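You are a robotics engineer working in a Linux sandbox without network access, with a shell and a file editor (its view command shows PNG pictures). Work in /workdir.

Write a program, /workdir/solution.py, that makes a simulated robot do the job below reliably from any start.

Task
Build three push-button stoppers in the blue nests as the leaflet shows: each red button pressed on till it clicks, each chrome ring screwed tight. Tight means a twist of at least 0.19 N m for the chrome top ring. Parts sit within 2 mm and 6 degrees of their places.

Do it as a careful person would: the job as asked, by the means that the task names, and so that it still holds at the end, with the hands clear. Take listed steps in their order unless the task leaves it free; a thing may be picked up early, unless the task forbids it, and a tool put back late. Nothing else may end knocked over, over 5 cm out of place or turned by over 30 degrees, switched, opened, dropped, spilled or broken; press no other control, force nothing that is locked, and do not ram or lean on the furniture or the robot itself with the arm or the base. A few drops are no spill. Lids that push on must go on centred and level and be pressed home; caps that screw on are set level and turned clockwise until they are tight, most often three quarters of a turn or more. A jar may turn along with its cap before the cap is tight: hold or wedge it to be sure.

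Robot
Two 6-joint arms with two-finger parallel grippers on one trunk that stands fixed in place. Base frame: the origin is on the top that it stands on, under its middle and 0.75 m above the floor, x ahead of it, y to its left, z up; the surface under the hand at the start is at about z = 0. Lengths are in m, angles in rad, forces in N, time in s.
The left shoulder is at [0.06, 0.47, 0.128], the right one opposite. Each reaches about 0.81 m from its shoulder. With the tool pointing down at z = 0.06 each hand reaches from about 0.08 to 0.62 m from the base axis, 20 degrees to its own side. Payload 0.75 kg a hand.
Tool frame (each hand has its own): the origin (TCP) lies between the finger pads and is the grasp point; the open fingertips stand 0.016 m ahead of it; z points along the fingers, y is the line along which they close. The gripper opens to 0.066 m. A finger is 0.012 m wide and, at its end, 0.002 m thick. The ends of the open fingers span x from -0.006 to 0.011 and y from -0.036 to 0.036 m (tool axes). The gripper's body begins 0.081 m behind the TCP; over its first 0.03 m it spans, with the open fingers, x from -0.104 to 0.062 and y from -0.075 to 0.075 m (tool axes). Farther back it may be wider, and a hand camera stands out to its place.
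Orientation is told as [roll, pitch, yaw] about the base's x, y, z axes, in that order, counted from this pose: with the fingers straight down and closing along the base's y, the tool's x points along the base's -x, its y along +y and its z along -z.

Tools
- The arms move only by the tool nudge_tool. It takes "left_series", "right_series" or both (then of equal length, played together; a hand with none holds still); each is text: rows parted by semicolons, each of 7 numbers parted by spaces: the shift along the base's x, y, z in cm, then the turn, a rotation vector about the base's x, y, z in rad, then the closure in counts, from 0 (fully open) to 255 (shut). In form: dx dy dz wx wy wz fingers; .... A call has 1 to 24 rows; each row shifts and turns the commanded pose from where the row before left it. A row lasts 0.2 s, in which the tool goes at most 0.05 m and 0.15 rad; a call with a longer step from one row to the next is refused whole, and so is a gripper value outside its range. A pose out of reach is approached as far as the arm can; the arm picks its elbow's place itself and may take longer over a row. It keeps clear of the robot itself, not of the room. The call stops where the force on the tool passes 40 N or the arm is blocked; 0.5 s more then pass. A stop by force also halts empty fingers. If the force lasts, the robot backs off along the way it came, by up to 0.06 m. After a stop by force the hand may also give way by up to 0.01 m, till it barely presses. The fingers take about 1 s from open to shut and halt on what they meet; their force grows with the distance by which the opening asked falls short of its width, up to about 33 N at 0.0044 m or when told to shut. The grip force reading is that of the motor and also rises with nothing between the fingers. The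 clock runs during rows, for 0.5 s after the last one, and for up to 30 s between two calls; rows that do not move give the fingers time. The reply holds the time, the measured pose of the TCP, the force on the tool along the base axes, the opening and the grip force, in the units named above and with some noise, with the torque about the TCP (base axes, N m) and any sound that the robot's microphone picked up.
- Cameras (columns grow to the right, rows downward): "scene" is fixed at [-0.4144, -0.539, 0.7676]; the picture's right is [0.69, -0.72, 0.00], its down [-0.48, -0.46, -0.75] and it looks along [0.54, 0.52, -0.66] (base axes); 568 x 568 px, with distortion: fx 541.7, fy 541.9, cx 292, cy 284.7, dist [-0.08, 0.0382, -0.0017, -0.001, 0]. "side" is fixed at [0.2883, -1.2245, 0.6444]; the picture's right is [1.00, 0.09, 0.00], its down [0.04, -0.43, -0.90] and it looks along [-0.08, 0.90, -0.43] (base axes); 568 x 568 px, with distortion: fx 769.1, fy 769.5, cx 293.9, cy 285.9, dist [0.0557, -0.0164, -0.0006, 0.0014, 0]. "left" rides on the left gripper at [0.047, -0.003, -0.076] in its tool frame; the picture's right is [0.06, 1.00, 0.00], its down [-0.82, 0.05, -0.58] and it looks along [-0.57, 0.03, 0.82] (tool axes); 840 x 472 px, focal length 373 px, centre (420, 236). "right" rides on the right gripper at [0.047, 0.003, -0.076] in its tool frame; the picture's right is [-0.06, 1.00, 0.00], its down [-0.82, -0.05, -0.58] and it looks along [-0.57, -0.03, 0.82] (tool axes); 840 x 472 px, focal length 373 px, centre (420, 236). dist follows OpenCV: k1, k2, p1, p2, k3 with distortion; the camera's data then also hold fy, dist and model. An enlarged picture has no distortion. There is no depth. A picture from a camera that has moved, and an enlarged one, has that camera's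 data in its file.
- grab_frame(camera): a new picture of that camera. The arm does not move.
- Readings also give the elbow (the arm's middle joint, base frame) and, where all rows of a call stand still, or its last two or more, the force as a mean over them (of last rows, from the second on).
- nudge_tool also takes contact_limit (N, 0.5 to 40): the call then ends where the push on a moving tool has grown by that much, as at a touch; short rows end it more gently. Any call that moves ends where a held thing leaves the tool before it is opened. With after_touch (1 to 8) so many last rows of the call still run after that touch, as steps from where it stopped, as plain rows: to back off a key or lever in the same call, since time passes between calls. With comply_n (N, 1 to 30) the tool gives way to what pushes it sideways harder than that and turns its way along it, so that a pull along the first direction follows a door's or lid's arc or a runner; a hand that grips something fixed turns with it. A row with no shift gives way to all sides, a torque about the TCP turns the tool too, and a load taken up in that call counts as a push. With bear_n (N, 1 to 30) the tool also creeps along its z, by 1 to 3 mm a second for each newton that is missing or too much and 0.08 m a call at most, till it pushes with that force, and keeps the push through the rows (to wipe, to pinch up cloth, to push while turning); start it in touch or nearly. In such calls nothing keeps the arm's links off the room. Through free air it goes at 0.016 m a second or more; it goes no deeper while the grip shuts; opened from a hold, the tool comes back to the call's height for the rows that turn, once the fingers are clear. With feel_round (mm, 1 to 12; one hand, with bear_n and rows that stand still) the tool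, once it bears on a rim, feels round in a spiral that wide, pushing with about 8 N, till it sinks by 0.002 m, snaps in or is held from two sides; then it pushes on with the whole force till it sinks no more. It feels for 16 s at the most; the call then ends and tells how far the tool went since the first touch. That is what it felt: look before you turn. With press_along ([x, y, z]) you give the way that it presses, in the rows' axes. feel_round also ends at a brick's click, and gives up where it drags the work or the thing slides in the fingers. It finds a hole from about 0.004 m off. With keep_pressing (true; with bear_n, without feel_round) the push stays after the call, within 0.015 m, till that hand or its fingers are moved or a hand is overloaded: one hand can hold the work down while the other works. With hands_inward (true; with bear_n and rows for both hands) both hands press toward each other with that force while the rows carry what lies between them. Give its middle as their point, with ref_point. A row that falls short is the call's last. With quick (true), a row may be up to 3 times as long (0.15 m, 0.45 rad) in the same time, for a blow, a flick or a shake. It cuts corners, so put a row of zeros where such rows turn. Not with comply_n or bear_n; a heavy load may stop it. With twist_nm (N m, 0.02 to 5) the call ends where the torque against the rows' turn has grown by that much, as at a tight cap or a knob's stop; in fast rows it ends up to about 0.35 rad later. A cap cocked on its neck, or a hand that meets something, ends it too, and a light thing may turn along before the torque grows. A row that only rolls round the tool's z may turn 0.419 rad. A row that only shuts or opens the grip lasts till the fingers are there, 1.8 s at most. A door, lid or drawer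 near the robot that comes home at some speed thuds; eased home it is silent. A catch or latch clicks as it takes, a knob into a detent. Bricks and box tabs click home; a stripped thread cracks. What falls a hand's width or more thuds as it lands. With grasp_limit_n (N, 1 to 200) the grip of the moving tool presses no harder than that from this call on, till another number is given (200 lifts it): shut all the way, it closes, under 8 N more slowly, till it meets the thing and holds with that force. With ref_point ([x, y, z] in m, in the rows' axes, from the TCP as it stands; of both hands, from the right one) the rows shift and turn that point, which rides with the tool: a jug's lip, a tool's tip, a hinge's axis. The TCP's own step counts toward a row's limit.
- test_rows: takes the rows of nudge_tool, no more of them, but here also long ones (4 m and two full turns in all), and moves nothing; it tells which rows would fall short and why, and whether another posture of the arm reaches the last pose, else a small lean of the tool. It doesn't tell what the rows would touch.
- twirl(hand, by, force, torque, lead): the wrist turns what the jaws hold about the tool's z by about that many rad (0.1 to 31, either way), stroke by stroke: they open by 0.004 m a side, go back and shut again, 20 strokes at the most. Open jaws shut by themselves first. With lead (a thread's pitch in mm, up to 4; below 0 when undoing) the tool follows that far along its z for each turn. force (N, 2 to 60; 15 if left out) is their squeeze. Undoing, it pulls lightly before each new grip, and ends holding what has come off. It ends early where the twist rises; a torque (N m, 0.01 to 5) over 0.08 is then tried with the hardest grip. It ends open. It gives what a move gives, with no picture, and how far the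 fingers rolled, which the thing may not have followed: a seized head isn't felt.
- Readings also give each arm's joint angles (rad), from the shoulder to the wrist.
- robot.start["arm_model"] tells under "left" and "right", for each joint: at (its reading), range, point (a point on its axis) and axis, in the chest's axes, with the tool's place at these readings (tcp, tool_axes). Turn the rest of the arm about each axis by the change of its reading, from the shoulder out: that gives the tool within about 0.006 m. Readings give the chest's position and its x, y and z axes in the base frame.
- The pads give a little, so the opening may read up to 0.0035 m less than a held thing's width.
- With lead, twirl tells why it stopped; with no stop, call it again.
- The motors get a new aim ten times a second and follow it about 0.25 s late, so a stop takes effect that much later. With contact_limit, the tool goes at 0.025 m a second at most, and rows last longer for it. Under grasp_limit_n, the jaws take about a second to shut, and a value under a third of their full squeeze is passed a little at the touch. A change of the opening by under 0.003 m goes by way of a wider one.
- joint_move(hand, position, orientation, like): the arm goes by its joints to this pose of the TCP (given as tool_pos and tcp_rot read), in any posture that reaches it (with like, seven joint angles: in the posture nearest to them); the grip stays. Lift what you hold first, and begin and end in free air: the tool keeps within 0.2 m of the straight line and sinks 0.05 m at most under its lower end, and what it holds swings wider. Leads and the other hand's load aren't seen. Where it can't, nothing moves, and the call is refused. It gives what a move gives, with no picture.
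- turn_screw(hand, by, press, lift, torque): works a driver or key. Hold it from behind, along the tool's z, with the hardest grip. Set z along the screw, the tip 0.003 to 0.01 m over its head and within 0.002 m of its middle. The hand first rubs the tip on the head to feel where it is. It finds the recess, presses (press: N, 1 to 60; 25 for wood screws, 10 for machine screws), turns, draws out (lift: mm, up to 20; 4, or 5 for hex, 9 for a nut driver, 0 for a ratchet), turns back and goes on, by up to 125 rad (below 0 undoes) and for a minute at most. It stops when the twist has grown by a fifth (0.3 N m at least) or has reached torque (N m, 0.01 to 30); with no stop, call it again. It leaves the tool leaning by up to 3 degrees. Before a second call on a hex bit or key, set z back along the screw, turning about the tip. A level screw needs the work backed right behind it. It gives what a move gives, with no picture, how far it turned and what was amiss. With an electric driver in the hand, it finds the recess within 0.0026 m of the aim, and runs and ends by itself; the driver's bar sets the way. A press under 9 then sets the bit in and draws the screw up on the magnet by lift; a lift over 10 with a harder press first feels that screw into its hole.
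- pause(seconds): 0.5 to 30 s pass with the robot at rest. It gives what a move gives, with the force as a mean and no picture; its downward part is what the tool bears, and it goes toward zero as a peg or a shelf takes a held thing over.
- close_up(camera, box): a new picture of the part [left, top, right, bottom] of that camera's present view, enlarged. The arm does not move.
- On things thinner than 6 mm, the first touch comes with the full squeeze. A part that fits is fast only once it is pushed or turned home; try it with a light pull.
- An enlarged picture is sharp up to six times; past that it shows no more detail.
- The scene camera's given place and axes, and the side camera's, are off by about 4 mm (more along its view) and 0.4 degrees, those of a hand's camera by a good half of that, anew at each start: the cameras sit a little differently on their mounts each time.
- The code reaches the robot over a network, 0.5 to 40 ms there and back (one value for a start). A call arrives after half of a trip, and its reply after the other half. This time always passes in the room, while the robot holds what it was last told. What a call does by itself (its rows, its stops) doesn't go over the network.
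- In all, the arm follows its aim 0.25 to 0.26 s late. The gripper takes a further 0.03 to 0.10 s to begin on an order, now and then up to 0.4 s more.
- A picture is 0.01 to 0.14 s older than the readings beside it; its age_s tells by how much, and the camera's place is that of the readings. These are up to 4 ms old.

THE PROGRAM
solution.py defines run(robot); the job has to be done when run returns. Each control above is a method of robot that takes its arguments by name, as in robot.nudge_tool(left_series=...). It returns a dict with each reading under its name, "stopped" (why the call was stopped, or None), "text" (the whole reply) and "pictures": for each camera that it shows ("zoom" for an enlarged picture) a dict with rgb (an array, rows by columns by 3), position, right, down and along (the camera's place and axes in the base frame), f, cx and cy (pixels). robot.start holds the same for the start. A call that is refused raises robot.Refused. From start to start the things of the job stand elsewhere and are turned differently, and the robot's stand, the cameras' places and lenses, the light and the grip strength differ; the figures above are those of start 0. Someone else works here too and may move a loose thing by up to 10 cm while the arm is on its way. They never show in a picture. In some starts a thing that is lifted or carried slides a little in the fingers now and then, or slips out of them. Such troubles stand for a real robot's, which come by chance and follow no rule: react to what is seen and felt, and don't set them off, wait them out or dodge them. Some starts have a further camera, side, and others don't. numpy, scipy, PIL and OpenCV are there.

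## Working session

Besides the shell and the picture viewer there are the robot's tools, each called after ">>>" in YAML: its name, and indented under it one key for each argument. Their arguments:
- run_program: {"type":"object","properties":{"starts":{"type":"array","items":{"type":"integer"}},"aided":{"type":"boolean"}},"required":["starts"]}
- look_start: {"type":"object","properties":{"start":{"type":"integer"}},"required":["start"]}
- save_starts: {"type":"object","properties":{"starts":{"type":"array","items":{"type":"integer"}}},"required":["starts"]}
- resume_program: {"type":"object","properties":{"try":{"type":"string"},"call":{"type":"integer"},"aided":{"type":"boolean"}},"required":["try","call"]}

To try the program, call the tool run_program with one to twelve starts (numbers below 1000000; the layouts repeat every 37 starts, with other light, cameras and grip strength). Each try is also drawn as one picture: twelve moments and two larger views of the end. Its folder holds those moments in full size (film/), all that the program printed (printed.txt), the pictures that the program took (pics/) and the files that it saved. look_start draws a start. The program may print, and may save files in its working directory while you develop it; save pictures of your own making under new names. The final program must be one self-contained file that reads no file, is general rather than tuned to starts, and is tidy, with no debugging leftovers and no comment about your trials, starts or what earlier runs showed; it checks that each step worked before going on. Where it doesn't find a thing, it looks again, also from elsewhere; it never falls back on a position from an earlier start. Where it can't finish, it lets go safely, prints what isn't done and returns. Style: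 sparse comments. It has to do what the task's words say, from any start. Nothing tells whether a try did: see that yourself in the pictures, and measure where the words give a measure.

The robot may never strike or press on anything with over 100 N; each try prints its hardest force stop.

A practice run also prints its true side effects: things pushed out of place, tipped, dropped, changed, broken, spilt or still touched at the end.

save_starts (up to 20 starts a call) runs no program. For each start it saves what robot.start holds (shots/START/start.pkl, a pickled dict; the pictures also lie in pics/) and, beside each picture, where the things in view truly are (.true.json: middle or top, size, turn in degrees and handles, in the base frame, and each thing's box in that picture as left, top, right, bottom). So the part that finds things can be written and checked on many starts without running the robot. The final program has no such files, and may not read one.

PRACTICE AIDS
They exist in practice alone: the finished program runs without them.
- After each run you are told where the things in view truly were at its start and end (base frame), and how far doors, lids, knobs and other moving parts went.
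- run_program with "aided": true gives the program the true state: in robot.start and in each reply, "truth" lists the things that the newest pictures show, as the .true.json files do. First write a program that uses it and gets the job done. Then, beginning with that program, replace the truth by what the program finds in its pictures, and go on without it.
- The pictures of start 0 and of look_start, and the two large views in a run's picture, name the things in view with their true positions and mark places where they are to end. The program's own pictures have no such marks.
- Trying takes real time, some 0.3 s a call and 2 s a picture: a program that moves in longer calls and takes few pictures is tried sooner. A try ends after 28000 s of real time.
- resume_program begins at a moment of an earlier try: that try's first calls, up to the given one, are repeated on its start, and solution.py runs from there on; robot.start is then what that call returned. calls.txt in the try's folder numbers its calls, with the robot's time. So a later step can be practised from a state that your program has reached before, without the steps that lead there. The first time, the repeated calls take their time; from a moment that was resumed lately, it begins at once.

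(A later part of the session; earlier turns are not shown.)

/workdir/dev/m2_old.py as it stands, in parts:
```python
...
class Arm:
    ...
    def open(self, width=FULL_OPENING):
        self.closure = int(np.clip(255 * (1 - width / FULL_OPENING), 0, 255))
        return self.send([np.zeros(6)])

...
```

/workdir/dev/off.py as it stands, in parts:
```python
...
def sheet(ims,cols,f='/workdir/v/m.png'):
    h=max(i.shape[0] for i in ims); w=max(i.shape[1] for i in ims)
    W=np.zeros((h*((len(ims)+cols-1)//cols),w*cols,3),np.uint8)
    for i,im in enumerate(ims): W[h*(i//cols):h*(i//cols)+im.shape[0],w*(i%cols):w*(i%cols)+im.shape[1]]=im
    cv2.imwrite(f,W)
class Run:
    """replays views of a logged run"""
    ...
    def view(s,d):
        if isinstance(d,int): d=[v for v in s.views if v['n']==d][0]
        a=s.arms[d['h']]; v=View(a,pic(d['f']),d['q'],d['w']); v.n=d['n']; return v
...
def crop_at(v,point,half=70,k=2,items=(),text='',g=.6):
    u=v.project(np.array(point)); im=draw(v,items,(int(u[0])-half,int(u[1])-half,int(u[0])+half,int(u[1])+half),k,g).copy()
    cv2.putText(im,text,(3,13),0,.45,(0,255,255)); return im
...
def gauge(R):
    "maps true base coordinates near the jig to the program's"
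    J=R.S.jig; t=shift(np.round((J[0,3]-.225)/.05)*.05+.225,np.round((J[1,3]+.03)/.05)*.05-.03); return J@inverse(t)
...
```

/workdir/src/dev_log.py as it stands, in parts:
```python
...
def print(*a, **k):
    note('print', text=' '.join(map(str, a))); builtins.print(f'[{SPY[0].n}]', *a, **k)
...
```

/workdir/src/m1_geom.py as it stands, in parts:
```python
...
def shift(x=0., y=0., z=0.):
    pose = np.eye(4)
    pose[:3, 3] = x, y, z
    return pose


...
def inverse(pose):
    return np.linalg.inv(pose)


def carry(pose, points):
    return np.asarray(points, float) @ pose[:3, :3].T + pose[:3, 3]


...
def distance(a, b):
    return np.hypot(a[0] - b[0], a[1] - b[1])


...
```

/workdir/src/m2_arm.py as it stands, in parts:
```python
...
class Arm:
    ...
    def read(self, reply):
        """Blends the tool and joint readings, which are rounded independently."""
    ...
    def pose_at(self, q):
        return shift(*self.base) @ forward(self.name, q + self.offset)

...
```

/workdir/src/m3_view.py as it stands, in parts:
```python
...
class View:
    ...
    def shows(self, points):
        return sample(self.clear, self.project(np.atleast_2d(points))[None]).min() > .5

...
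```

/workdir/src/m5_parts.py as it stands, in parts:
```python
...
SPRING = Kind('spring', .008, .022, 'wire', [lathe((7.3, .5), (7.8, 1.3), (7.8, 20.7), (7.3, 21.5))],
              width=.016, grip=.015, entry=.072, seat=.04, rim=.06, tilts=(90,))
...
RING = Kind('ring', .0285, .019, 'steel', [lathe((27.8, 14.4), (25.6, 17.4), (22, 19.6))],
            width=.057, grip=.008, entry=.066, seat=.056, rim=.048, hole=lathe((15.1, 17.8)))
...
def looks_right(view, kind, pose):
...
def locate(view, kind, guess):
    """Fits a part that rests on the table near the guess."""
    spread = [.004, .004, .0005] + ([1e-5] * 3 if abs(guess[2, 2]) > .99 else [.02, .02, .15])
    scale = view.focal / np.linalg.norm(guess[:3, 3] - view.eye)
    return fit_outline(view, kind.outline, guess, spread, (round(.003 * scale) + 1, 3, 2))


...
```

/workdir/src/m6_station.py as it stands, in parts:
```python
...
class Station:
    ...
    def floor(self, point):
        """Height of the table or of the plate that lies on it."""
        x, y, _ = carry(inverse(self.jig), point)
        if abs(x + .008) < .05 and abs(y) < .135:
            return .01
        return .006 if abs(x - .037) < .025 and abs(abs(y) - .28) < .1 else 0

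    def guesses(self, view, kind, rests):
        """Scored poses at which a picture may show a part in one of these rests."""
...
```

```bash
cd /workdir; cat dev/off.py dev/notes_.py dev/g2.py; cat dev/n9.py | head -40
```

```text
# offline helpers: load modules and stored pictures
import sys,pickle,glob,json,os
import numpy as np, cv2
np.set_printoptions(precision=1,suppress=True,linewidth=200)
for f in sorted(glob.glob(os.environ.get('SRC','/workdir/src')+'/m[0-9]*.py')): exec(compile(open(f).read(),f,'exec'))
def pic(f):
    p=json.load(open(f[:-4]+'.json')); p['rgb']=cv2.imread(f)[:,:,::-1].copy(); return p
class Fake:
    def __init__(s,run):
        s.log=pickle.load(open(run+'/log.pkl','rb')); s.start=dict(s.log[0][2]); s.run=run
        s.start['pictures']={h:pic(f'{run}/pics/000_{h}.png') for h in SHOULDER}
    def frames(s):
        fs=[f for f in sorted(glob.glob(s.run+'/pics/*.png')) if '/000_' not in f]
        ii=[i for i,l in enumerate(s.log) if l[0]=='grab_frame']
        return list(zip(fs,ii))
def mkview(arm,f,w=.066):
    p=pic(f); return View(arm,p,joints_for(arm.name,camera_pose(p)@inverse(arm.stated_mount)),w)
def draw(view,items,crop=None,k=1,g=.7):
    im=(255*(np.clip(view.image,0,255)/255)**g).astype(np.uint8)[:,:,::-1].copy()
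    im=cv2.resize(im,None,fx=k,fy=k,interpolation=cv2.INTER_CUBIC)
    for outline,pose,col in items:
        for P,n,a,b in outline(view,pose):
            for u in view.project(carry(pose,P))*k:
                if 0<=u[0]<im.shape[1] and 0<=u[1]<im.shape[0]: im[int(u[1]),int(u[0])]=col
    if crop is not None:
        l,t,r,b=[int(c*k) for c in crop]; im=cv2.copyMakeBorder(im,900,900,900,900,0)[t+900:b+900,l+900:r+900]
    return im
def sheet(ims,cols,f='/workdir/v/m.png'):
    h=max(i.shape[0] for i in ims); w=max(i.shape[1] for i in ims)
    W=np.zeros((h*((len(ims)+cols-1)//cols),w*cols,3),np.uint8)
    for i,im in enumerate(ims): W[h*(i//cols):h*(i//cols)+im.shape[0],w*(i%cols):w*(i%cols)+im.shape[1]]=im
    cv2.imwrite(f,W)
class Run:
    """replays views of a logged run"""
    def __init__(s,name):
        s.F=F=Fake('/workdir/runs/'+name); s.log=F.log; s.S=S=Station(F); s.name=name
        cal=[l[2] for l in s.log if l[:2]==('note','cal')]
        if cal:
            S.jig=cal[0]['jig']
            for a in S.arms:
                c=cal[0]['arms'][a.name]; a.offset,a.mount=c[:2]
                if len(c)>2: a.base=c[2]
        s.arms={a.name:a for a in S.arms}; s.truth={}
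        if cal and 'leaflet' in cal[0]: S.leaflet=cal[0]['leaflet']
        if cal and 'wb' in cal[0]:
            for a in S.arms: a.white_balance=cal[0]['wb'][a.name]
        if os.path.exists(F.run+'/recal.pkl') and not os.environ.get('RAW'):
            S.jig,c=pickle.load(open(F.run+'/recal.pkl','rb'))
            for a in S.arms: a.offset,a.mount,a.base,a.white_balance=c[a.name]
        s.views=[]
        for i,l in enumerate(s.log):
            if l[:2]==('note','view'):
                tags={}
                for m in s.log[i+1:]:
                    if m[0]!='note' or m[1]=='view': break
                    tags[m[1]]=m[2]
                s.views.append(dict(l[2],i=i,tags=tags))
            elif l[0]!='note':
                for o in l[2].get('truth') or []: s.truth.setdefault(tuple(o['centre']),o)
        fs=sorted([f for f in glob.glob(F.run+'/pics/*.png') if '/000_' not in f and f.endswith(('left.png','right.png'))],key=lambda f:int(os.path.basename(f).split('_')[0]))
        for d,f in zip(s.views,fs): d['f']=f; assert d['h'] in f
        if len(fs)!=len(s.views): print('views',len(s.views),'files',len(fs))
    def view(s,d):
        if isinstance(d,int): d=[v for v in s.views if v['n']==d][0]
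        a=s.arms[d['h']]; v=View(a,pic(d['f']),d['q'],d['w']); v.n=d['n']; return v
def kind_of(o): return [k for k in KINDS if o['name'].endswith(k.name) and (k is not RING or 'spring' not in o['name'])][0]
RUNS=['012_start41','012_start12','012_start51','012_start18']
def episodes(R):
    """groups views by grip: list of dict tag->view record"""
    out=[]
    for d in R.views:
        for t,x in d['tags'].items():
            if t=='gripped': out.append({'kind':[k for k in KINDS if k.name==x['kind']][0]})
            if out and t in('gripped','inhand','aside','over','entry','seated','after'): out[-1][t]=d; out[-1].update({k:v for k,v in x.items() if k in('held','index')})
    return out

def recal(R):
    S=R.S; end=[i for i,l in enumerate(R.log) if l[:2]==('note','cal')][0]; C=None; first=set()
    for a in S.arms: a.offset,a.mount,a.base=np.zeros(6),a.stated_mount,np.zeros(3)
    for d in R.views:
        if d['i']>end: break
        v=R.view(d)
        if d['h'] not in first:
            g=find_jig(v)
            if g is None: continue
            T=C or Calibration(S.arms,g)
            if T.add(v,g): C=T; first.add(d['h'])
        else: C.add(v,align_jig(v,C.jig))
    S.jig=C.jig; R.C=C; return C
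def truth_at(R,d):
    for j in range(d['i'],-1,-1):
        if R.log[j][0]=='grab_frame': return R.log[j][2].get('truth') or []
def parts_true(R,d):
    out=[]
    for o in truth_at(R,d):
        for k in KINDS:
            if o['name'].endswith(k.name) and not(k is RING and 'spring' in o['name']): out.append((k,np.array(o['centre']),o))
    return out
def crop_at(v,point,half=70,k=2,items=(),text='',g=.6):
    u=v.project(np.array(point)); im=draw(v,items,(int(u[0])-half,int(u[1])-half,int(u[0])+half,int(u[1])+half),k,g).copy()
    cv2.putText(im,text,(3,13),0,.45,(0,255,255)); return im
KIND={k.name:k for k in KINDS}
def gauge(R):
    "maps true base coordinates near the jig to the program's"
    J=R.S.jig; t=shift(np.round((J[0,3]-.225)/.05)*.05+.225,np.round((J[1,3]+.03)/.05)*.05-.03); return J@inverse(t)
def hold_episodes(R):
    "per direct pick: kind, sight views, hold views (up to the first descent at the nest)"
    out=[]; cur=None; V={d['i']:d for d in R.views}; last=None
    for i,l in enumerate(R.log):
        if i in V: last=V[i]
        if l[0]!='note': continue
        if l[1]=='pick': cur=dict(l[2],kind=KIND[l[2]['kind']],sights=[],holds=[],lined=False); out.append(cur)
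        elif cur is None: continue
        elif l[1]=='sight>' and l[2]['ok']: cur['sights'].append(last)
        elif l[1]=='hold': cur['holds'].append(last)
        elif l[1]=='line_up>': cur['lined']=True
        elif l[1]=='descend>' and cur['lined']: cur=None
    return [e for e in out if len(e['holds'])>=4 and e['target'][2]>.005]
def true_middle(R,d,kind,near):
    c=[(np.linalg.norm(c-near),c,o) for kk,c,o in parts_true(R,d) if kk is kind]
    if not c or min(x[0] for x in c)>.02: return None
    _,c,o=min(c,key=lambda x:x[0])
    if kind is BODY: a=np.radians(o['yaw']-90); c=c-.004*np.array([np.cos(a),np.sin(a),0])
    if kind is RING: c=c-[0,0,.0005]
    return carry(gauge(R),c)
# nt.py run a b [tags] : print notes between calls a and b
import sys,pickle,numpy as np
np.set_printoptions(precision=1,suppress=True,linewidth=200)
log=pickle.load(open('/workdir/runs/'+sys.argv[1]+'/log.pkl','rb')); a,b=int(sys.argv[2]),int(sys.argv[3]); tags=sys.argv[4].split(',') if len(sys.argv)>4 else None
def f(k,v):
    if isinstance(v,np.ndarray): return str((v[:3,3] if v.ndim==2 else v)*1e3)
    if isinstance(v,(float,np.floating)): return f'{v*1e3:.1f}' if k in('z','short','w') else f'{v:.2f}'
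    return str(v)
n=-1
for l in log:
    if l[0]!='note':
        n+=1
        if a<=n<=b and (l[2].get('stopped') or l[2].get('heard') or any('reach,' in k or 'short' in k for k in l[2])) and not tags: print(n,'**',l[2].get('stopped'),l[2].get('heard'),[str(v)[:150] for k,v in l[2].items() if 'reach,' in k or 'short' in k])
    elif a<=n<=b and (l[1] in tags if tags else l[1] not in('view','roll','cal')):
        print(n,l[1],' '.join(f'{k}={f(k,v)}' for k,v in l[2].items() if k not in('state','before','held','offset','mount','q') or (k=='q' and l[1]=='roll')))
# truth of one kind through a span of calls: g2.py run a b kinds
exec(open('/workdir/dev/off.py').read())
R=Run(sys.argv[1]); a,b=int(sys.argv[2]),int(sys.argv[3]); last={}
for d in R.views:
    if a<=d['n']<=b:
        s=[f"{k.name[:3]}({c[0]*1e3:.0f},{c[1]*1e3:.0f},{c[2]*1e3:.0f} t{o.get('tilt')} y{o['yaw']:.0f})" for k,c,o in parts_true(R,d) if k.name in sys.argv[4].split(',')]
        new=[x for x in s if x not in last]; last.update(dict.fromkeys(s))
        if new: print(d['n'],' '.join(new))
import sys,pickle,glob,collections,numpy as np
np.set_printoptions(precision=2,suppress=True,linewidth=200)
D=collections.defaultdict(list)
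for r in sorted(glob.glob('/workdir/runs/'+sys.argv[1]+'*')):
    log=pickle.load(open(r+'/log.pkl','rb')); n=-1; kind=None; phase=None; out=[]; ang=[]
    for l in log:
        if l[0]!='note':
            n+=1
            if l[2].get('stopped'): out.append(f'{n} STOP {l[2]["stopped"][:50]}')
            h=l[2].get('heard')
            if h and 'snap' not in str(h): out.append(f'{n} heard {h}')
            continue
        t,x=l[1],l[2]
        if t=='pick': kind=x['kind']; phase='pick'; stop=x['target'][2]<.005; D['stopover'].append(stop); nh=0
        elif t=='hold':
            nh+=1
            if x['slid'] and nh>1 and abs(x['d'][:3]).max()>.002 or abs(x['d'][3:]).max()>.07: out.append(f'{n} {kind} h{nh} slid {(x["d"]*[1e3,1e3,1e3,57,57,57]).round(1).tolist()}')
        elif t=='line_up>' and phase!='screw': phase='put'
        elif t=='tighten': phase='screw'; ang=[]
        elif t=='descend>':
            D[kind,phase].append(x['short']*1e3)
            if x['short']>(.005 if phase=='put' and not stop else .003): out.append(f'{n} {kind} {phase} short {x["short"]*1e3:.1f}')
        elif t=='inspect>' and not x['ok']: out.append(f'{n} {kind} inspect fails')
        elif t=='screw>': ang.append(x['angle']); tw=x['twists']
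        elif t=='tighten>': D['angle'].append(sum(ang)); D['twist'].append(abs(tw[-1])*1e3); D['strokes'].append(len(ang))
        elif t=='press>' and not x['ok']: out.append(f'{n} no snap')
    print(r[-7:],' | '.join(out))
for k,v in D.items(): print(k,len(v),np.percentile(np.array(v,float),[0,10,50,90,100]), np.mean(v).round(2))
```

```bash
cd /workdir; python3 dev/notes_.py 023_start111 700 1200 fit search examine 'examine>' part_at print | cut -c1-200 | head -120
```

```text
715 fit kind=ring at=[342.4 -66.3   9.6] index=1 quality=0.93
```

```bash
cd /workdir; python3 dev/notes_.py 023_start111 600 1200 'fit,search,examine,examine>,part_at,print' | cut -c1-200 | head -150
```

```text
600 fit kind=button at=[  92.2 -140.5    8. ] index=2 quality=1.00
629 fit kind=ring at=[ 430.8 -354.5    9.3] index=0 quality=0.92
715 fit kind=ring at=[342.4 -66.3   9.6] index=1 quality=0.93
808 search kind=ring count=1
810 examine kind=ring at=[ 103.9 -333.5    9.5] tilt=0.00 quality=0.55
812 part_at at=[ 104.  -333.1    7.1] tilt=0.00 quality=0.00 seen=0
812 examine> 
876 examine kind=ring at=[ 192.9 -150.2   19.5] tilt=0.00 quality=0
880 part_at at=[ 197.  -138.6    9.4] tilt=0.00 quality=0.00 seen=0
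880 examine> 
880 examine kind=ring at=[192.6 -90.2  19.5] tilt=0.00 quality=0
882 part_at at=[ 218.6 -116.8   19.4] tilt=0.00 quality=0.00 seen=0
882 examine> 
882 examine kind=ring at=[192.4 -30.2  19.5] tilt=0.00 quality=0
884 part_at at=[197.9  -1.8  20. ] tilt=0.00 quality=0.00 seen=0
884 examine> 
884 examine kind=ring at=[192.1  29.8  19.5] tilt=0.00 quality=0
887 part_at at=[218.   56.2  19.3] tilt=0.00 quality=0.00 seen=0
887 examine> 
887 examine kind=ring at=[191.8  89.8  19.5] tilt=0.00 quality=0
889 part_at at=[195.7  79.1   9.6] tilt=0.00 quality=0.00 seen=0
889 examine> 
889 examine kind=ring at=[ 252.9 -150.    19.5] tilt=0.00 quality=0
892 part_at at=[ 242.2 -138.8    9.3] tilt=0.00 quality=0.00 seen=0
892 examine> 
892 examine kind=ring at=[252.6 -90.   19.5] tilt=0.00 quality=0
894 part_at at=[240.4 -57.8  19. ] tilt=0.00 quality=0.21 seen=0
894 examine> 
894 examine kind=ring at=[252.4 -30.   19.5] tilt=0.00 quality=0
896 part_at at=[240.7 -28.9   9.4] tilt=0.00 quality=0.04 seen=0
896 examine> 
896 examine kind=ring at=[252.1  30.   19.5] tilt=0.00 quality=0
899 part_at at=[241.2  30.2   9.3] tilt=0.00 quality=0.22 seen=0
899 examine> 
899 examine kind=ring at=[251.8  90.   19.5] tilt=0.00 quality=0
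901 part_at at=[242.2  78.4   9. ] tilt=0.00 quality=0.00 seen=0
901 examine> 
901 search kind=ring count=1
914 examine kind=ring at=[ 104.5 -332.8    9.6] tilt=0.00 quality=0.69
916 part_at at=[ 104.  -333.1    7.5] tilt=0.00 quality=0.00 seen=0
918 part_at at=[ 103.2 -333.7    8.8] tilt=0.00 quality=0.00 seen=0
918 examine> 
978 examine kind=ring at=[ 192.9 -150.2   19.5] tilt=0.00 quality=0
981 part_at at=[ 197.1 -139.1    9.4] tilt=0.00 quality=0.00 seen=0
981 examine> 
981 examine kind=ring at=[192.6 -90.2  19.5] tilt=0.00 quality=0
983 part_at at=[195.7 -68.1  19.7] tilt=0.00 quality=0.00 seen=0
983 examine> 
983 examine kind=ring at=[192.4 -30.2  19.5] tilt=0.00 quality=0
985 part_at at=[198.1 -39.7  19.3] tilt=0.00 quality=0.00 seen=0
985 examine> 
985 examine kind=ring at=[192.1  29.8  19.5] tilt=0.00 quality=0
988 part_at at=[218.8  55.6  19.3] tilt=0.00 quality=0.00 seen=0
988 examine> 
988 examine kind=ring at=[191.8  89.8  19.5] tilt=0.00 quality=0
990 part_at at=[195.2  82.3  19.8] tilt=0.00 quality=0.00 seen=0
990 examine> 
990 examine kind=ring at=[ 252.9 -150.    19.5] tilt=0.00 quality=0
993 part_at at=[ 241.1 -138.9    9.6] tilt=0.00 quality=0.00 seen=0
993 examine> 
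993 examine kind=ring at=[252.6 -90.   19.5] tilt=0.00 quality=0
995 part_at at=[240.5 -59.6  19.2] tilt=0.00 quality=0.00 seen=0
995 examine> 
995 examine kind=ring at=[252.4 -30.   19.5] tilt=0.00 quality=0
997 part_at at=[241.1 -32.5   9.4] tilt=0.00 quality=0.10 seen=0
997 examine> 
997 examine kind=ring at=[252.1  30.   19.5] tilt=0.00 quality=0
1000 part_at at=[241.2  34.5   9.4] tilt=0.00 quality=0.15 seen=0
1000 examine> 
1000 examine kind=ring at=[251.8  90.   19.5] tilt=0.00 quality=0
1002 part_at at=[230.6  64.6  19. ] tilt=0.00 quality=0.09 seen=0
1002 examine> 
1002 search kind=ring count=1
1015 examine kind=ring at=[ 104.5 -332.4    9.6] tilt=0.00 quality=0.73
1017 part_at at=[ 104.  -333.     7.5] tilt=0.00 quality=0.00 seen=0
1019 part_at at=[ 103.4 -333.6    8.7] tilt=0.00 quality=0.00 seen=0
1019 examine> 
1079 examine kind=ring at=[ 192.9 -150.2   19.5] tilt=0.00 quality=0
1082 part_at at=[ 197.5 -139.2    9.7] tilt=0.00 quality=0.00 seen=0
1082 examine> 
1082 examine kind=ring at=[192.6 -90.2  19.5] tilt=0.00 quality=0
1084 part_at at=[197.6 -67.7  19.3] tilt=0.00 quality=0.00 seen=0
1084 examine> 
1084 examine kind=ring at=[192.4 -30.2  19.5] tilt=0.00 quality=0
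1086 part_at at=[166.  -32.7  19.4] tilt=0.00 quality=0.00 seen=0
1086 examine> 
1086 examine kind=ring at=[192.1  29.8  19.5] tilt=0.00 quality=0
1089 part_at at=[217.6  56.4  19.2] tilt=0.00 quality=0.00 seen=0
1089 examine> 
1089 examine kind=ring at=[191.8  89.8  19.5] tilt=0.00 quality=0
1091 part_at at=[195.4  81.8  19.5] tilt=0.00 quality=0.00 seen=0
1091 examine> 
1091 examine kind=ring at=[ 252.9 -150.    19.5] tilt=0.00 quality=0
1094 part_at at=[ 240.4 -140.7   19.3] tilt=0.00 quality=0.00 seen=0
1094 examine> 
1094 examine kind=ring at=[252.6 -90.   19.5] tilt=0.00 quality=0
1096 part_at at=[240. -57.  19.] tilt=0.00 quality=0.28 seen=0
1096 examine> 
1096 examine kind=ring at=[252.4 -30.   19.5] tilt=0.00 quality=0
1098 part_at at=[245.2 -33.5   9.5] tilt=0.00 quality=0.13 seen=0
1098 examine> 
1098 examine kind=ring at=[252.1  30.   19.5] tilt=0.00 quality=0
1101 part_at at=[240.5  35.2   9.5] tilt=0.00 quality=0.14 seen=0
1101 examine> 
1101 examine kind=ring at=[251.8  90.   19.5] tilt=0.00 quality=0
1103 part_at at=[240.6  79.5  18.8] tilt=0.00 quality=0.34 seen=0
1103 examine> 
1103 search kind=ring count=1
1114 examine kind=ring at=[ 103.6 -332.5    9.6] tilt=0.00 quality=0.37
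1116 part_at at=[ 103.8 -333.     7.3] tilt=0.00 quality=0.00 seen=0
1116 examine> 
1170 examine kind=ring at=[ 192.9 -150.2   19.5] tilt=0.00 quality=0
1173 part_at at=[ 197.1 -139.4    9.6] tilt=0.00 quality=0.00 seen=0
1173 examine> 
1173 examine kind=ring at=[192.6 -90.2  19.5] tilt=0.00 quality=0
1175 part_at at=[ 218.5 -117.    19.3] tilt=0.00 quality=0.00 seen=0
1175 examine> 
1175 examine kind=ring at=[192.4 -30.2  19.5] tilt=0.00 quality=0
1177 part_at at=[196.8 -37.7  19.4] tilt=0.00 quality=0.00 seen=0
1177 examine> 
1177 examine kind=ring at=[192.1  29.8  19.5] tilt=0.00 quality=0
1180 part_at at=[217.9  55.9  19.2] tilt=0.00 quality=0.00 seen=0
1180 examine> 
1180 examine kind=ring at=[191.8  89.8  19.5] tilt=0.00 quality=0
1182 part_at at=[194.5  78.    9.2] tilt=0.00 quality=0.00 seen=0
1182 examine> 
1182 examine kind=ring at=[ 252.9 -150.    19.5] tilt=0.00 quality=0
1185 part_at at=[ 242.  -139.3    9.2] tilt=0.00 quality=0.00 seen=0
1185 examine> 
1185 examine kind=ring at=[252.6 -90.   19.5] tilt=0.00 quality=0
1187 part_at at=[240.5 -57.9  19.1] tilt=0.00 quality=0.21 seen=0
1187 examine> 
1187 examine kind=ring at=[252.4 -30.   19.5] tilt=0.00 quality=0
1189 part_at at=[240.5 -31.7   9.5] tilt=0.00 quality=0.07 seen=0
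1189 examine> 
1189 examine kind=ring at=[252.1  30.   19.5] tilt=0.00 quality=0
1192 part_at at=[241.   30.1   9.3] tilt=0.00 quality=0.22 seen=0
1192 examine> 
1192 examine kind=ring at=[251.8  90.   19.5] tilt=0.00 quality=0
1194 part_at at=[242.2  78.5   8.7] tilt=0.00 quality=0.00 seen=0
1194 examine> 
1197 print text=Not done: stopper 3 lacks its ring
```

```bash
cd /workdir; python3 dev/notes_.py 023_start112 760 900  | cut -c1-220 | head -80; python3 dev/g2.py 023_start112 0 1900 spring
```

```text
781 examine kind=spring at=[ 312.7 -310.5   13.8] tilt=90.00 quality=0.47
784 part_at at=[ 312.7 -310.5   24.8] tilt=0.00 quality=0.00 seen=0
784 examine> 
787 examine kind=spring at=[ 233.8 -149.9   21. ] tilt=0.00 quality=0
790 part_at at=[ 211.6 -160.1   17.8] tilt=90.03 quality=0.36 seen=0
790 examine> 
790 examine kind=spring at=[233.2 -89.9  21. ] tilt=0.00 quality=0
792 part_at at=[216.7 -65.3  17.7] tilt=90.10 quality=0.00 seen=0
792 examine> 
792 examine kind=spring at=[232.7 -29.9  21. ] tilt=0.00 quality=0
794 part_at at=[214.9 -50.   17.8] tilt=89.99 quality=0.49 seen=0
794 examine> 
794 examine kind=spring at=[232.1  30.1  21. ] tilt=0.00 quality=0
797 part_at at=[216.   -6.9  17.7] tilt=90.10 quality=0.00 seen=0
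797 examine> 
797 examine kind=spring at=[231.5  90.1  21. ] tilt=0.00 quality=0
799 part_at at=[219.9 104.7  17.8] tilt=90.07 quality=0.00 seen=0
799 examine> 
799 examine kind=spring at=[ 293.8 -149.4   21. ] tilt=0.00 quality=0
802 part_at at=[ 297.1 -164.9   17.8] tilt=90.05 quality=0.00 seen=0
802 examine> 
802 examine kind=spring at=[293.2 -89.4  21. ] tilt=0.00 quality=0
804 part_at at=[293.2 -89.4  32. ] tilt=0.00 quality=0.00 seen=0
804 examine> 
804 examine kind=spring at=[292.7 -29.4  21. ] tilt=0.00 quality=0
806 part_at at=[292.7 -29.4  32. ] tilt=0.00 quality=0.00 seen=0
806 examine> 
806 examine kind=spring at=[292.1  30.6  21. ] tilt=0.00 quality=0
809 part_at at=[292.1  30.6  32. ] tilt=0.00 quality=0.00 seen=0
809 examine> 
809 examine kind=spring at=[291.5  90.6  21. ] tilt=0.00 quality=0
811 part_at at=[295.2  98.4  17.8] tilt=89.88 quality=0.00 seen=0
811 examine> 
811 search kind=spring count=1
813 examine kind=spring at=[ 307.3 -390.4   17.1] tilt=0.00 quality=0.46
817 part_at at=[ 310.4 -387.2   13.8] tilt=90.06 quality=0.00 seen=0
817 examine> 
817 examine kind=spring at=[291.7 -18.2  21. ] tilt=0.00 quality=0.37
819 part_at at=[291.7 -18.2  32. ] tilt=0.00 quality=0.00 seen=0
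819 examine> 
819 examine kind=spring at=[303.9 247.2  17.1] tilt=0.00 quality=0.37
822 part_at at=[307.9 258.   13.9] tilt=89.85 quality=0.00 seen=0
822 examine> 
824 examine kind=spring at=[-58.   14.    7.8] tilt=90.00 quality=0.61
824 examine> 
824 examine kind=spring at=[-42.   12.    7.8] tilt=90.00 quality=0.44
824 examine> 
824 examine kind=spring at=[218.1 -37.8  17.8] tilt=90.00 quality=0.43
828 part_at at=[214.6  -7.3  17.8] tilt=90.07 quality=0.57 seen=0
828 examine> at=[214.6  -7.3  17.8] tilt=90.07 quality=0.66
828 fit kind=spring at=[214.6  -7.3  17.8] index=2 quality=0.66
828 pick kind=spring arm=left yaw=-1.30 lean=0 put_yaw=-1.57 cost=6.29 grip=0.01 target=[400.  311.    7.8]
831 sight> ok=True pose=[211.7   3.3  17.8] kind=spring
835 sight> ok=True pose=[211.7   3.3  17.8] kind=spring
840 descend> short=4.4 z=22.3 miss=[-1.8 -0.6  4.5]
841 print text=a spring was not gripped well
841 recover kind=spring
844 examine kind=spring at=[214.6  -7.3  17.8] tilt=90.07 quality=0.66
847 part_at at=[214.6  -5.5  17.7] tilt=90.23 quality=0.65 seen=0
847 examine> at=[214.6  -5.5  17.7] tilt=90.23 quality=0.66
847 fit kind=spring at=[214.6  -5.5  17.7] index=2 quality=0.66
847 pick kind=spring arm=right yaw=-0.04 lean=0 put_yaw=1.57 cost=9.03 grip=0.01 target=[ 149.  -180.     7.8]
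849 sight> ok=True pose=[215.1   5.5  17.7] kind=spring
852 sight> ok=True pose=[215.1   5.5  17.7] kind=spring
856 descend> short=0.6 z=18.3 miss=[ 0.4 -0.1  0.6]
857 print text=a spring was not gripped well
857 recover kind=spring
860 examine kind=spring at=[214.6  -5.5  17.7] tilt=90.23 quality=0.66
862 part_at at=[214.3 -42.6  17.8] tilt=89.99 quality=0.53 seen=0
864 part_at at=[219.1 -43.3  17.8] tilt=90.06 quality=0.63 seen=0
864 examine> at=[219.1 -43.3  17.8] tilt=90.06 quality=0.66
864 fit kind=spring at=[219.1 -43.3  17.8] index=2 quality=0.66
864 pick kind=spring arm=right yaw=6.41 lean=0.40 put_yaw=1.57 cost=9.44 grip=0.01 target=[ 171.  -180.     7.8]
866 sight> ok=True pose=[220.5 -54.2  17.8] kind=spring
869 sight> ok=True pose=[220.5 -54.2  17.8] kind=spring
872 descend> short=-0.7 z=17.1 miss=[-0.3 -1.2 -0.7]
873 print text=a spring was not gripped well
873 recover kind=spring
876 examine kind=spring at=[219.1 -43.3  17.8] tilt=90.06 quality=0.66
878 part_at at=[214.4  -8.3  17.7] tilt=90.06 quality=0.61 seen=0
3 spr(311,-395,17 t0 y-164) spr(412,-19,11 t0 y-179) spr(120,-76,11 t0 y153)
615 spr(119,-76,11 t0 y153)
619 spr(119,-77,97 t0 y153)
621 spr(275,-115,99 t0 y78)
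625 spr(276,-116,86 t1 y77)
634 spr(276,-116,51 t0 y76)
644 spr(412,-18,11 t0 y-178)
648 spr(412,-20,97 t0 y-179)
650 spr(275,-29,100 t1 y136)
656 spr(275,-30,85 t0 y136)
665 spr(275,-30,51 t0 y134)
847 spr(275,-30,51 t0 y133)
1134 spr(276,-115,51 t0 y76)
1182 spr(275,-29,51 t0 y134)
1211 spr(275,-115,51 t0 y76)
1271 spr(275,-116,51 t0 y73)
1298 spr(274,-30,51 t0 y134)
1364 spr(275,-30,51 t0 y132)
1798 spr(276,-30,51 t0 y134)
1816 spr(274,-30,51 t0 y135)
1833 spr(276,-30,51 t0 y136)
```

```bash
cd /workdir; cat > dev/k1.py <<'E'
exec(open('/workdir/dev/off.py').read())
ims=[]
for run,c,kind in (('023_start111',[.1,-.333,.01],RING),('023_start112',[.311,-.395,.017],SPRING)):
    R=Run(run); c=carry(gauge(R),c); k=0
    for d in R.views:
        a=R.arms[d['h']]; cam=a.pose_at(d['q'])@a.mount; l=carry(inverse(cam),c)
        if l[2]>0 and abs(l[0]/l[2])<1.05 and abs(l[1]/l[2])<.6 and np.linalg.norm(l)<.45 and d['n']<1020 and k<12:
            v=R.view(d)
            if not v.shows(c): continue
            k+=1
            pose=shift(c[0],c[1],R.S.floor(c)); f=locate(v,kind,pose)
            g=[(round(float(s),2)) for s,p in R.S.guesses(v,kind,[shift()]) if distance(p[:,3],c)<.02]
            print(run,d['n'],round(np.linalg.norm(l),2),'score',g,'support',round(f.support,2),'looks',looks_right(v,kind,f.pose),'floor',R.S.floor(c),(f.pose[:3,3]-c)*1e3)
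            ims.append(crop_at(v,c,int(110/(1.2 if kind is RING else 2.5)),1.2 if kind is RING else 2.5,[(kind.outline,f.pose,(0,0,255))],str(d['n'])))
sheet(ims,6)
E
python3 dev/k1.py
```

```text
023_start111 35 0.42 score [] support 0.36 looks False floor 0 [  0.6   1.2 -10.1]
023_start111 41 0.36 score [0.85] support 0.62 looks True floor 0 [  0.2   0.1 -10. ]
023_start111 43 0.42 score [] support 0.41 looks False floor 0 [  0.5   1.4 -10. ]
023_start111 812 0.19 score [] support 0.56 looks False floor 0 [  0.4   0.7 -11.5]
023_start111 818 0.36 score [0.74] support 0.77 looks True floor 0 [  0.5   1.2 -10.1]
023_start111 822 0.32 score [0.82] support 0.77 looks True floor 0 [  1.    1.  -10.1]
023_start111 826 0.32 score [0.7] support 0.68 looks True floor 0 [  0.1  -0.2 -10.1]
023_start111 850 0.33 score [0.58] support 0.47 looks False floor 0 [  0.3   0.2 -10. ]
023_start111 912 0.41 score [0.67] support 0.46 looks True floor 0 [  0.3   0.8 -10. ]
023_start111 914 0.33 score [0.82] support 0.85 looks True floor 0 [ 0.9  0.8 -9.9]
023_start111 916 0.19 score [] support 0.56 looks True floor 0 [  0.4   0.7 -11.4]
023_start111 918 0.19 score [0.72] support 0.6 looks False floor 0 [  0.    0.2 -11.7]
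023_start112 41 0.32 score [0.62] support 0.24 looks True floor 0.006 [ -2.3   2.3 -11. ]
023_start112 53 0.34 score [0.86, 0.75] support 0.51 looks True floor 0.006 [ -0.2   0.  -11. ]
023_start112 71 0.32 score [0.75, 0.63, 0.51] support 0.52 looks True floor 0.006 [ -0.5  -0.5 -11. ]
023_start112 88 0.37 score [0.77, 0.74] support 0.62 looks True floor 0.006 [ -0.2  -0.5 -11. ]
023_start112 669 0.19 score [0.74] support 0.55 looks True floor 0.006 [  0.2   0.  -10.9]
023_start112 675 0.2 score [0.67, 0.5] support 0.31 looks True floor 0.006 [ -1.2   1.2 -11. ]
023_start112 741 0.31 score [0.75] support 0.54 looks True floor 0.006 [ -0.   -0.5 -11. ]
023_start112 759 0.31 score [0.76, 0.68] support 0.46 looks True floor 0.006 [ -0.6  -0.6 -11. ]
023_start112 781 0.37 score [0.77, 0.74] support 0.59 looks True floor 0.006 [  0.2   0.1 -11. ]
023_start112 817 0.19 score [0.7, 0.54] support 0.56 looks True floor 0.006 [  0.3  -0.  -11. ]
023_start112 950 0.31 score [0.75] support 0.58 looks True floor 0.006 [ -0.1  -0.1 -11. ]
023_start112 952 0.19 score [0.71] support 0.46 looks True floor 0.006 [  0.3   0.1 -11. ]
```

View /workdir/v/m.png

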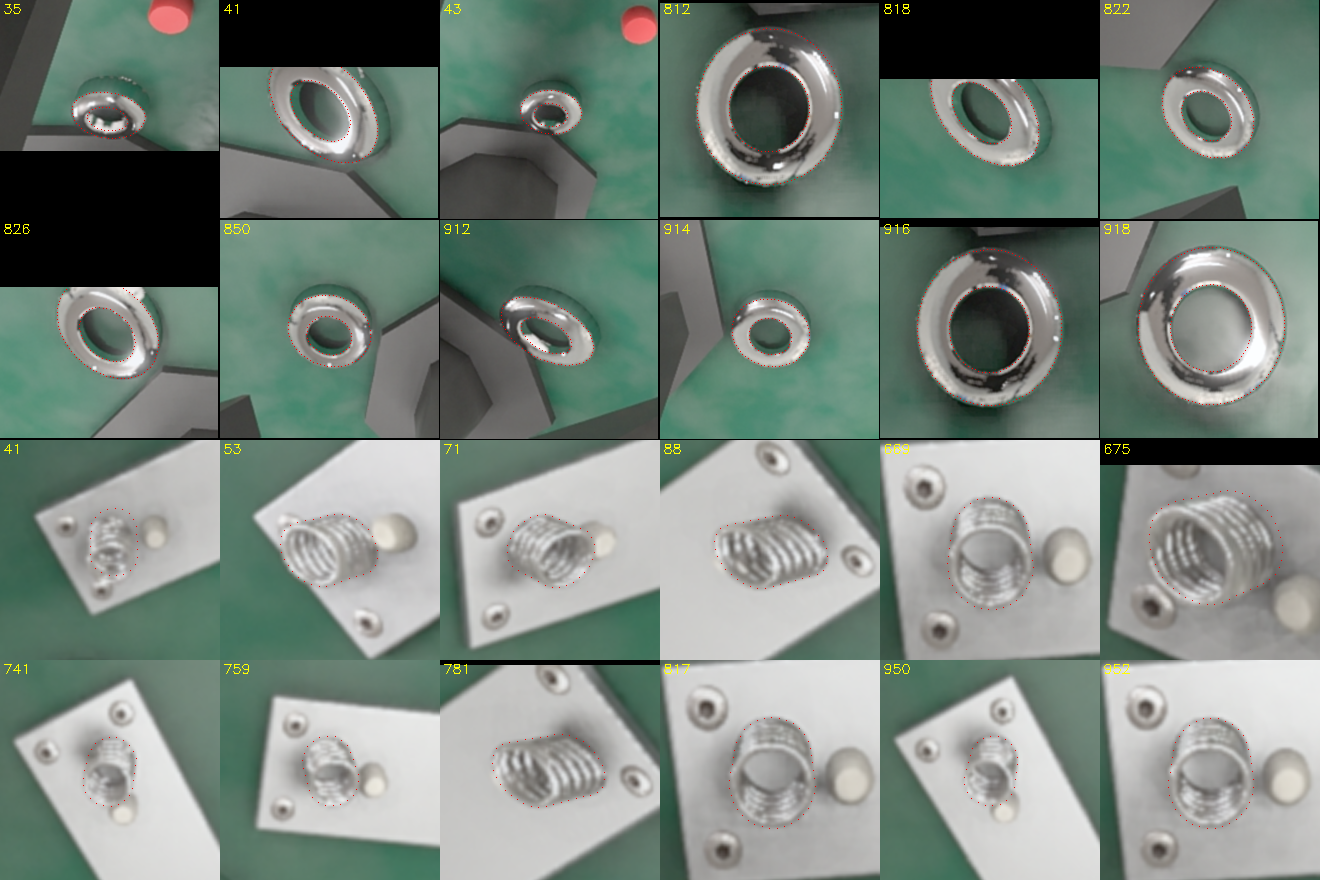

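```bash
cd /workdir; python3 dev/notes_.py 023_start121 185 235  | cut -c1-220 | head -60; python3 dev/g2.py 023_start121 150 330 valve; cat dev/g15.py dev/h7.py
```

```text
189 descend> short=0.1 z=42.1 miss=[ 0.8 -0.1  0.1]
191 hold kind=valve slid=False d=[-0.1 -0.2 -0.  -0.8 -7.  -0. ]
195 hold kind=valve slid=False d=[ 0.5 -0.  -0.1  0.   2.4  0. ]
196 ** None thud []
197 injected at=[321.2 104.3 141.8]
197 print text=the left arm was stopped on its way: injected slip
197 recover kind=valve
200 inspect> kind=valve index=2 ok=True stem=[0. 0. 0.]
200 fit kind=gasket at=[362.3 226.2  36. ] index=0 quality=1.03
200 pick kind=gasket arm=left yaw=3.67 lean=-0.50 put_yaw=2.88 cost=5.18 grip=0.00 target=[318.5 -67.5  14. ]
202 sight> ok=True pose=[360.9 227.2  34.6] kind=gasket
205 sight> ok=True pose=[361.3 227.2  34.9] kind=gasket
209 descend> short=0.3 z=36.2 miss=[-0.1  0.4  0.3]
211 hold kind=gasket slid=False d=[-0.2 -0.3 -0.  -0.  -0.3  0. ]
215 hold kind=gasket slid=False d=[ 0.2 -0.  -0.2 -0.1  1.6  0. ]
217 hold kind=gasket slid=False d=[-0.1 -0.  -0.1  0.1 -1.3 -0. ]
223 line_up> miss=[-0.2  0.1 -1.2] tilt=[ 3.6  1.4 -2.1]
224 hold kind=gasket slid=False d=[-0.   0.  -0.  -0.  -0.2  0. ]
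232 descend> short=-1.8 z=38.3 miss=[-0.5 -0.4 -1.8]
232 let_go kind=gasket
154 val(277,339,31 t0 y65) val(238,431,31 t0 y41) val(324,-65,41 t0 y68)
158 val(276,337,119 t0 y65)
160 val(324,22,119 t1 y-85)
168 val(325,20,70 t1 y-85)
179 val(325,19,41 t0 y-85)
195 val(239,430,121 t0 y41)
200 val(336,112,39 t90 y2)
236 val(325,-66,41 t0 y71)
268 val(325,20,41 t0 y-85)
302 val(342,114,39 t90 y17)
# part_at on cached overhead views, through the real code
exec(open('/workdir/dev/off.py').read())
import time
D=pickle.load(open('/workdir/dev/cands.pkl','rb')); tl=lambda p: np.degrees(np.arccos(p[2,2].clip(-1,1)))
for o,C in D[::14]:
    R=Run(o['run']); v=R.view(o['n']); R.S.fitted[:]=o['fitted']; k=KIND[o['kind']]; t=time.time()
    seen=[p for p in surest(R.S.observe(v),.45) if p.kind is k and distance(p.middle,o['c'])<.035]
    R.S.hide_known(v); p=R.S.part_at(v,k,o['c'],seen)
    print(o['kind'],o['cls'],o['tilt'],round(tl(p.pose)),round(p.quality,2),len(seen),round(distance(p.middle,o['c'])*1e3),round(time.time()-t,1))
# all first sights of standing parts: is the part found by colour
exec(open('/workdir/dev/off.py').read())
from multiprocessing import Pool
def work(name):
    R=Run(name); out=[]; G=gauge(R)
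    for d in R.views:
        s=d['tags'].get('sight>')
        if s and upright(s['pose']):
            k=KIND[s['kind']]; at=Part(k,s['pose']).middle
            if not any(kk is k and distance(carry(G,c),at)<.012 and (o.get('tilt',0)%(180 if k in REVERSIBLE else 360))<8 for kk,c,o in parts_true(R,d)): continue
            v=R.view(d); f=locate(v,k,s['pose']); e=locate_edges(v,k,s['pose'])
            ray=(at-v.eye)/np.linalg.norm(at-v.eye)
            out.append(dict(run=name,n=d['n'],kind=k.name,pose=s['pose'],ok=s['ok'],sup=f.support,right=looks_right(v,k,f.pose),esup=e.support,con=float(contrast(v,k,e.pose)[0]),slant=np.degrees(np.arccos(-ray[2])),diff=step_between(f.pose,e.pose)[:3]))
    return out
D=sum(Pool(2).map(work,[os.path.basename(d) for d in sorted(glob.glob('/workdir/runs/018*')+glob.glob('/workdir/runs/02[12]*'))],1),[])
pickle.dump(D,open('/workdir/dev/sights.pkl','wb'))
for r in ('018','021','022'):
    print(r,{k.name:f"{sum((x['sup']<.5 or not x['right']) for x in D if x['kind']==k.name and x['run'][:3]==r)}/{sum(x['kind']==k.name and x['run'][:3]==r for x in D)}" for k in KINDS})
for k in KINDS:
    E=[x for x in D if x['kind']==k.name]
    print(k.name,'esup',np.percentile([x['esup'] for x in E],[0,1,5,50])*100,'con',np.percentile([x['con'] for x in E],[0,1,5,50])*100,'diff',np.percentile([np.linalg.norm(x['diff'][:2]) for x in E],[50,95,100])*1e3)
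```

```bash
cd /workdir; python3 dev/notes_.py 023_start115 100 580 'fit,search,examine>,print,pick' | cut -c1-170 | grep -v 'examine> $' | head -90; python3 dev/g2.py 023_start115 100 600 valve; python3 dev/g2.py 023_start116 70 1700 valve
```

```text
109 print text=the left arm was stopped on its way: injected slip
110 search kind=valve count=2
124 examine> at=[377.  386.4  14.1] tilt=91.27 quality=0.83
124 fit kind=valve at=[377.  386.4  14.1] index=1 quality=0.83
124 print text=a valve is out of reach
126 examine> at=[377.2 386.5  14.3] tilt=90.99 quality=0.85
126 fit kind=valve at=[377.2 386.5  14.3] index=1 quality=0.85
126 print text=a valve is out of reach
128 examine> at=[374.7 386.6  19.5] tilt=91.55 quality=0.85
128 fit kind=valve at=[325.7 545.5  31.1] index=1 quality=0.95
128 pick kind=valve arm=left yaw=0.26 lean=0 put_yaw=0.00 cost=0.43 grip=0.04 target=[327.3  70.6  10. ]
163 fit kind=valve at=[374.7 386.6  19.5] index=2 quality=0.85
163 print text=a valve is out of reach
165 examine> at=[376.9 385.7  14.7] tilt=91.67 quality=0.79
165 search kind=valve count=2
226 examine> at=[293.4 178.3  12.7] tilt=95.34 quality=0.66
226 fit kind=valve at=[293.4 178.3  12.7] index=2 quality=0.66
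226 print text=a valve is out of reach
230 examine> at=[290.  176.   21.5] tilt=98.00 quality=0.66
230 fit kind=valve at=[290.  176.   21.5] index=2 quality=0.66
230 print text=a valve is out of reach
234 examine> at=[273.  171.2  24.2] tilt=91.72 quality=0.66
234 fit kind=valve at=[273.  171.2  24.2] index=2 quality=0.66
234 pick kind=valve arm=left yaw=-1.54 lean=0.80 put_yaw=-2.36 cost=29.09 grip=0.04 target=[141.6 -78.4  15.5]
245 print text=a valve was not gripped well
250 examine> at=[297.6 200.9  19.4] tilt=81.17 quality=0.66
250 fit kind=valve at=[297.6 200.9  19.4] index=2 quality=0.66
250 pick kind=valve arm=left yaw=0.00 lean=-0.70 put_yaw=4.19 cost=24.35 grip=0.04 target=[ 120. -100.    0.]
263 print text=a valve was not gripped well
270 examine> at=[292.2 178.5  12.6] tilt=94.79 quality=0.66
270 fit kind=valve at=[376.9 385.7  14.7] index=2 quality=0.79
270 print text=a valve is out of reach
272 examine> at=[377.  386.4  14.5] tilt=90.78 quality=0.84
272 fit kind=valve at=[292.2 178.5  12.6] index=2 quality=0.66
272 print text=a valve is out of reach
274 examine> at=[298.4 201.7  25.1] tilt=88.50 quality=0.66
274 fit kind=valve at=[298.4 201.7  25.1] index=2 quality=0.66
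274 pick kind=valve arm=left yaw=-0.00 lean=-0.70 put_yaw=4.19 cost=26.36 grip=0.04 target=[ 120. -100.    0.]
284 print text=a valve was not gripped well
291 examine> at=[293.3 179.   12.8] tilt=94.95 quality=0.66
291 search kind=valve count=3
368 examine> at=[ 180.  -542.9   11.7] tilt=98.42 quality=0.69
368 fit kind=valve at=[ 180.  -542.9   11.7] index=2 quality=0.69
368 pick kind=valve arm=right yaw=0.01 lean=-0.80 put_yaw=0.26 cost=6.93 grip=0.04 target=[220.   0.   0.]
378 print text=a valve was not gripped well
385 search kind=valve count=3
409 examine> at=[ 183.9 -544.3   22.2] tilt=78.99 quality=0.67
409 fit kind=valve at=[ 183.9 -544.3   22.2] index=2 quality=0.67
409 pick kind=valve arm=right yaw=-0.02 lean=-0.40 put_yaw=2.62 cost=6.50 grip=0.04 target=[140.   0.   0.]
419 print text=a valve was not gripped well
426 search kind=valve count=3
552 fit kind=valve at=[293.3 179.   12.8] index=2 quality=0.66
552 print text=a valve is out of reach
554 examine> at=[298.5 201.8  26.3] tilt=87.71 quality=0.66
554 fit kind=valve at=[298.5 201.8  26.3] index=2 quality=0.66
554 pick kind=valve arm=left yaw=3.14 lean=0.70 put_yaw=2.62 cost=27.52 grip=0.04 target=[100. 100.   0.]
564 print text=a valve was not gripped well
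571 examine> at=[292.  178.3  23.1] tilt=94.51 quality=0.66
571 fit kind=valve at=[377.  386.4  14.5] index=2 quality=0.84
571 print text=a valve is out of reach
573 examine> at=[374.5 386.7  20.1] tilt=90.79 quality=0.83
573 fit kind=valve at=[374.5 386.7  20.1] index=2 quality=0.83
573 print text=a valve is out of reach
575 examine> at=[376.8 386.3  14.5] tilt=91.31 quality=0.78
575 fit kind=valve at=[292.  178.3  23.1] index=2 quality=0.66
575 print text=a valve is out of reach
577 examine> at=[273.9 178.   27.6] tilt=85.13 quality=0.66
577 fit kind=gasket at=[367.3 350.6  35.7] index=0 quality=1.06
577 pick kind=gasket arm=left yaw=1.31 lean=-0.25 put_yaw=2.88 cost=4.78 grip=0.00 target=[327.1 -14.9  14. ]
103 val(428,377,31 t1 y-63) val(323,545,31 t0 y-35) val(325,-16,41 t0 y-49)
107 val(427,379,118 t1 y-63)
112 val(375,385,13 t94 y-101)
139 val(323,546,31 t0 y-35)
143 val(323,545,118 t0 y-36)
145 val(322,72,117 t0 y-50)
151 val(325,71,67 t0 y-49)
163 val(325,69,41 t0 y-49)
600 val(325,-15,41 t0 y-49)
74 val(451,494,31 t0 y93) val(439,58,31 t1 y174) val(470,391,31 t0 y13)
78 val(435,56,118 t1 y-178)
84 val(349,-32,15 t90 y84)
289 val(468,390,117 t0 y13)
291 val(327,-64,118 t0 y-63)
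298 val(325,-65,63 t1 y-63)
306 val(323,-60,66 t3 y-63)
317 val(325,-65,41 t0 y-64)
328 val(451,495,31 t0 y93)
332 val(451,495,119 t0 y94)
334 val(326,21,122 t1 y33)
338 val(326,20,67 t1 y33)
343 val(325,22,70 t1 y33)
354 val(325,20,41 t0 y33)
549 val(326,-65,41 t0 y-64)
599 val(325,20,41 t0 y35)
665 val(325,21,41 t0 y35)
683 val(326,20,41 t0 y34)
805 val(325,20,41 t0 y34)
837 val(325,-65,41 t0 y-65)
900 val(325,-65,41 t0 y-66)
994 val(325,20,41 t0 y29)
```

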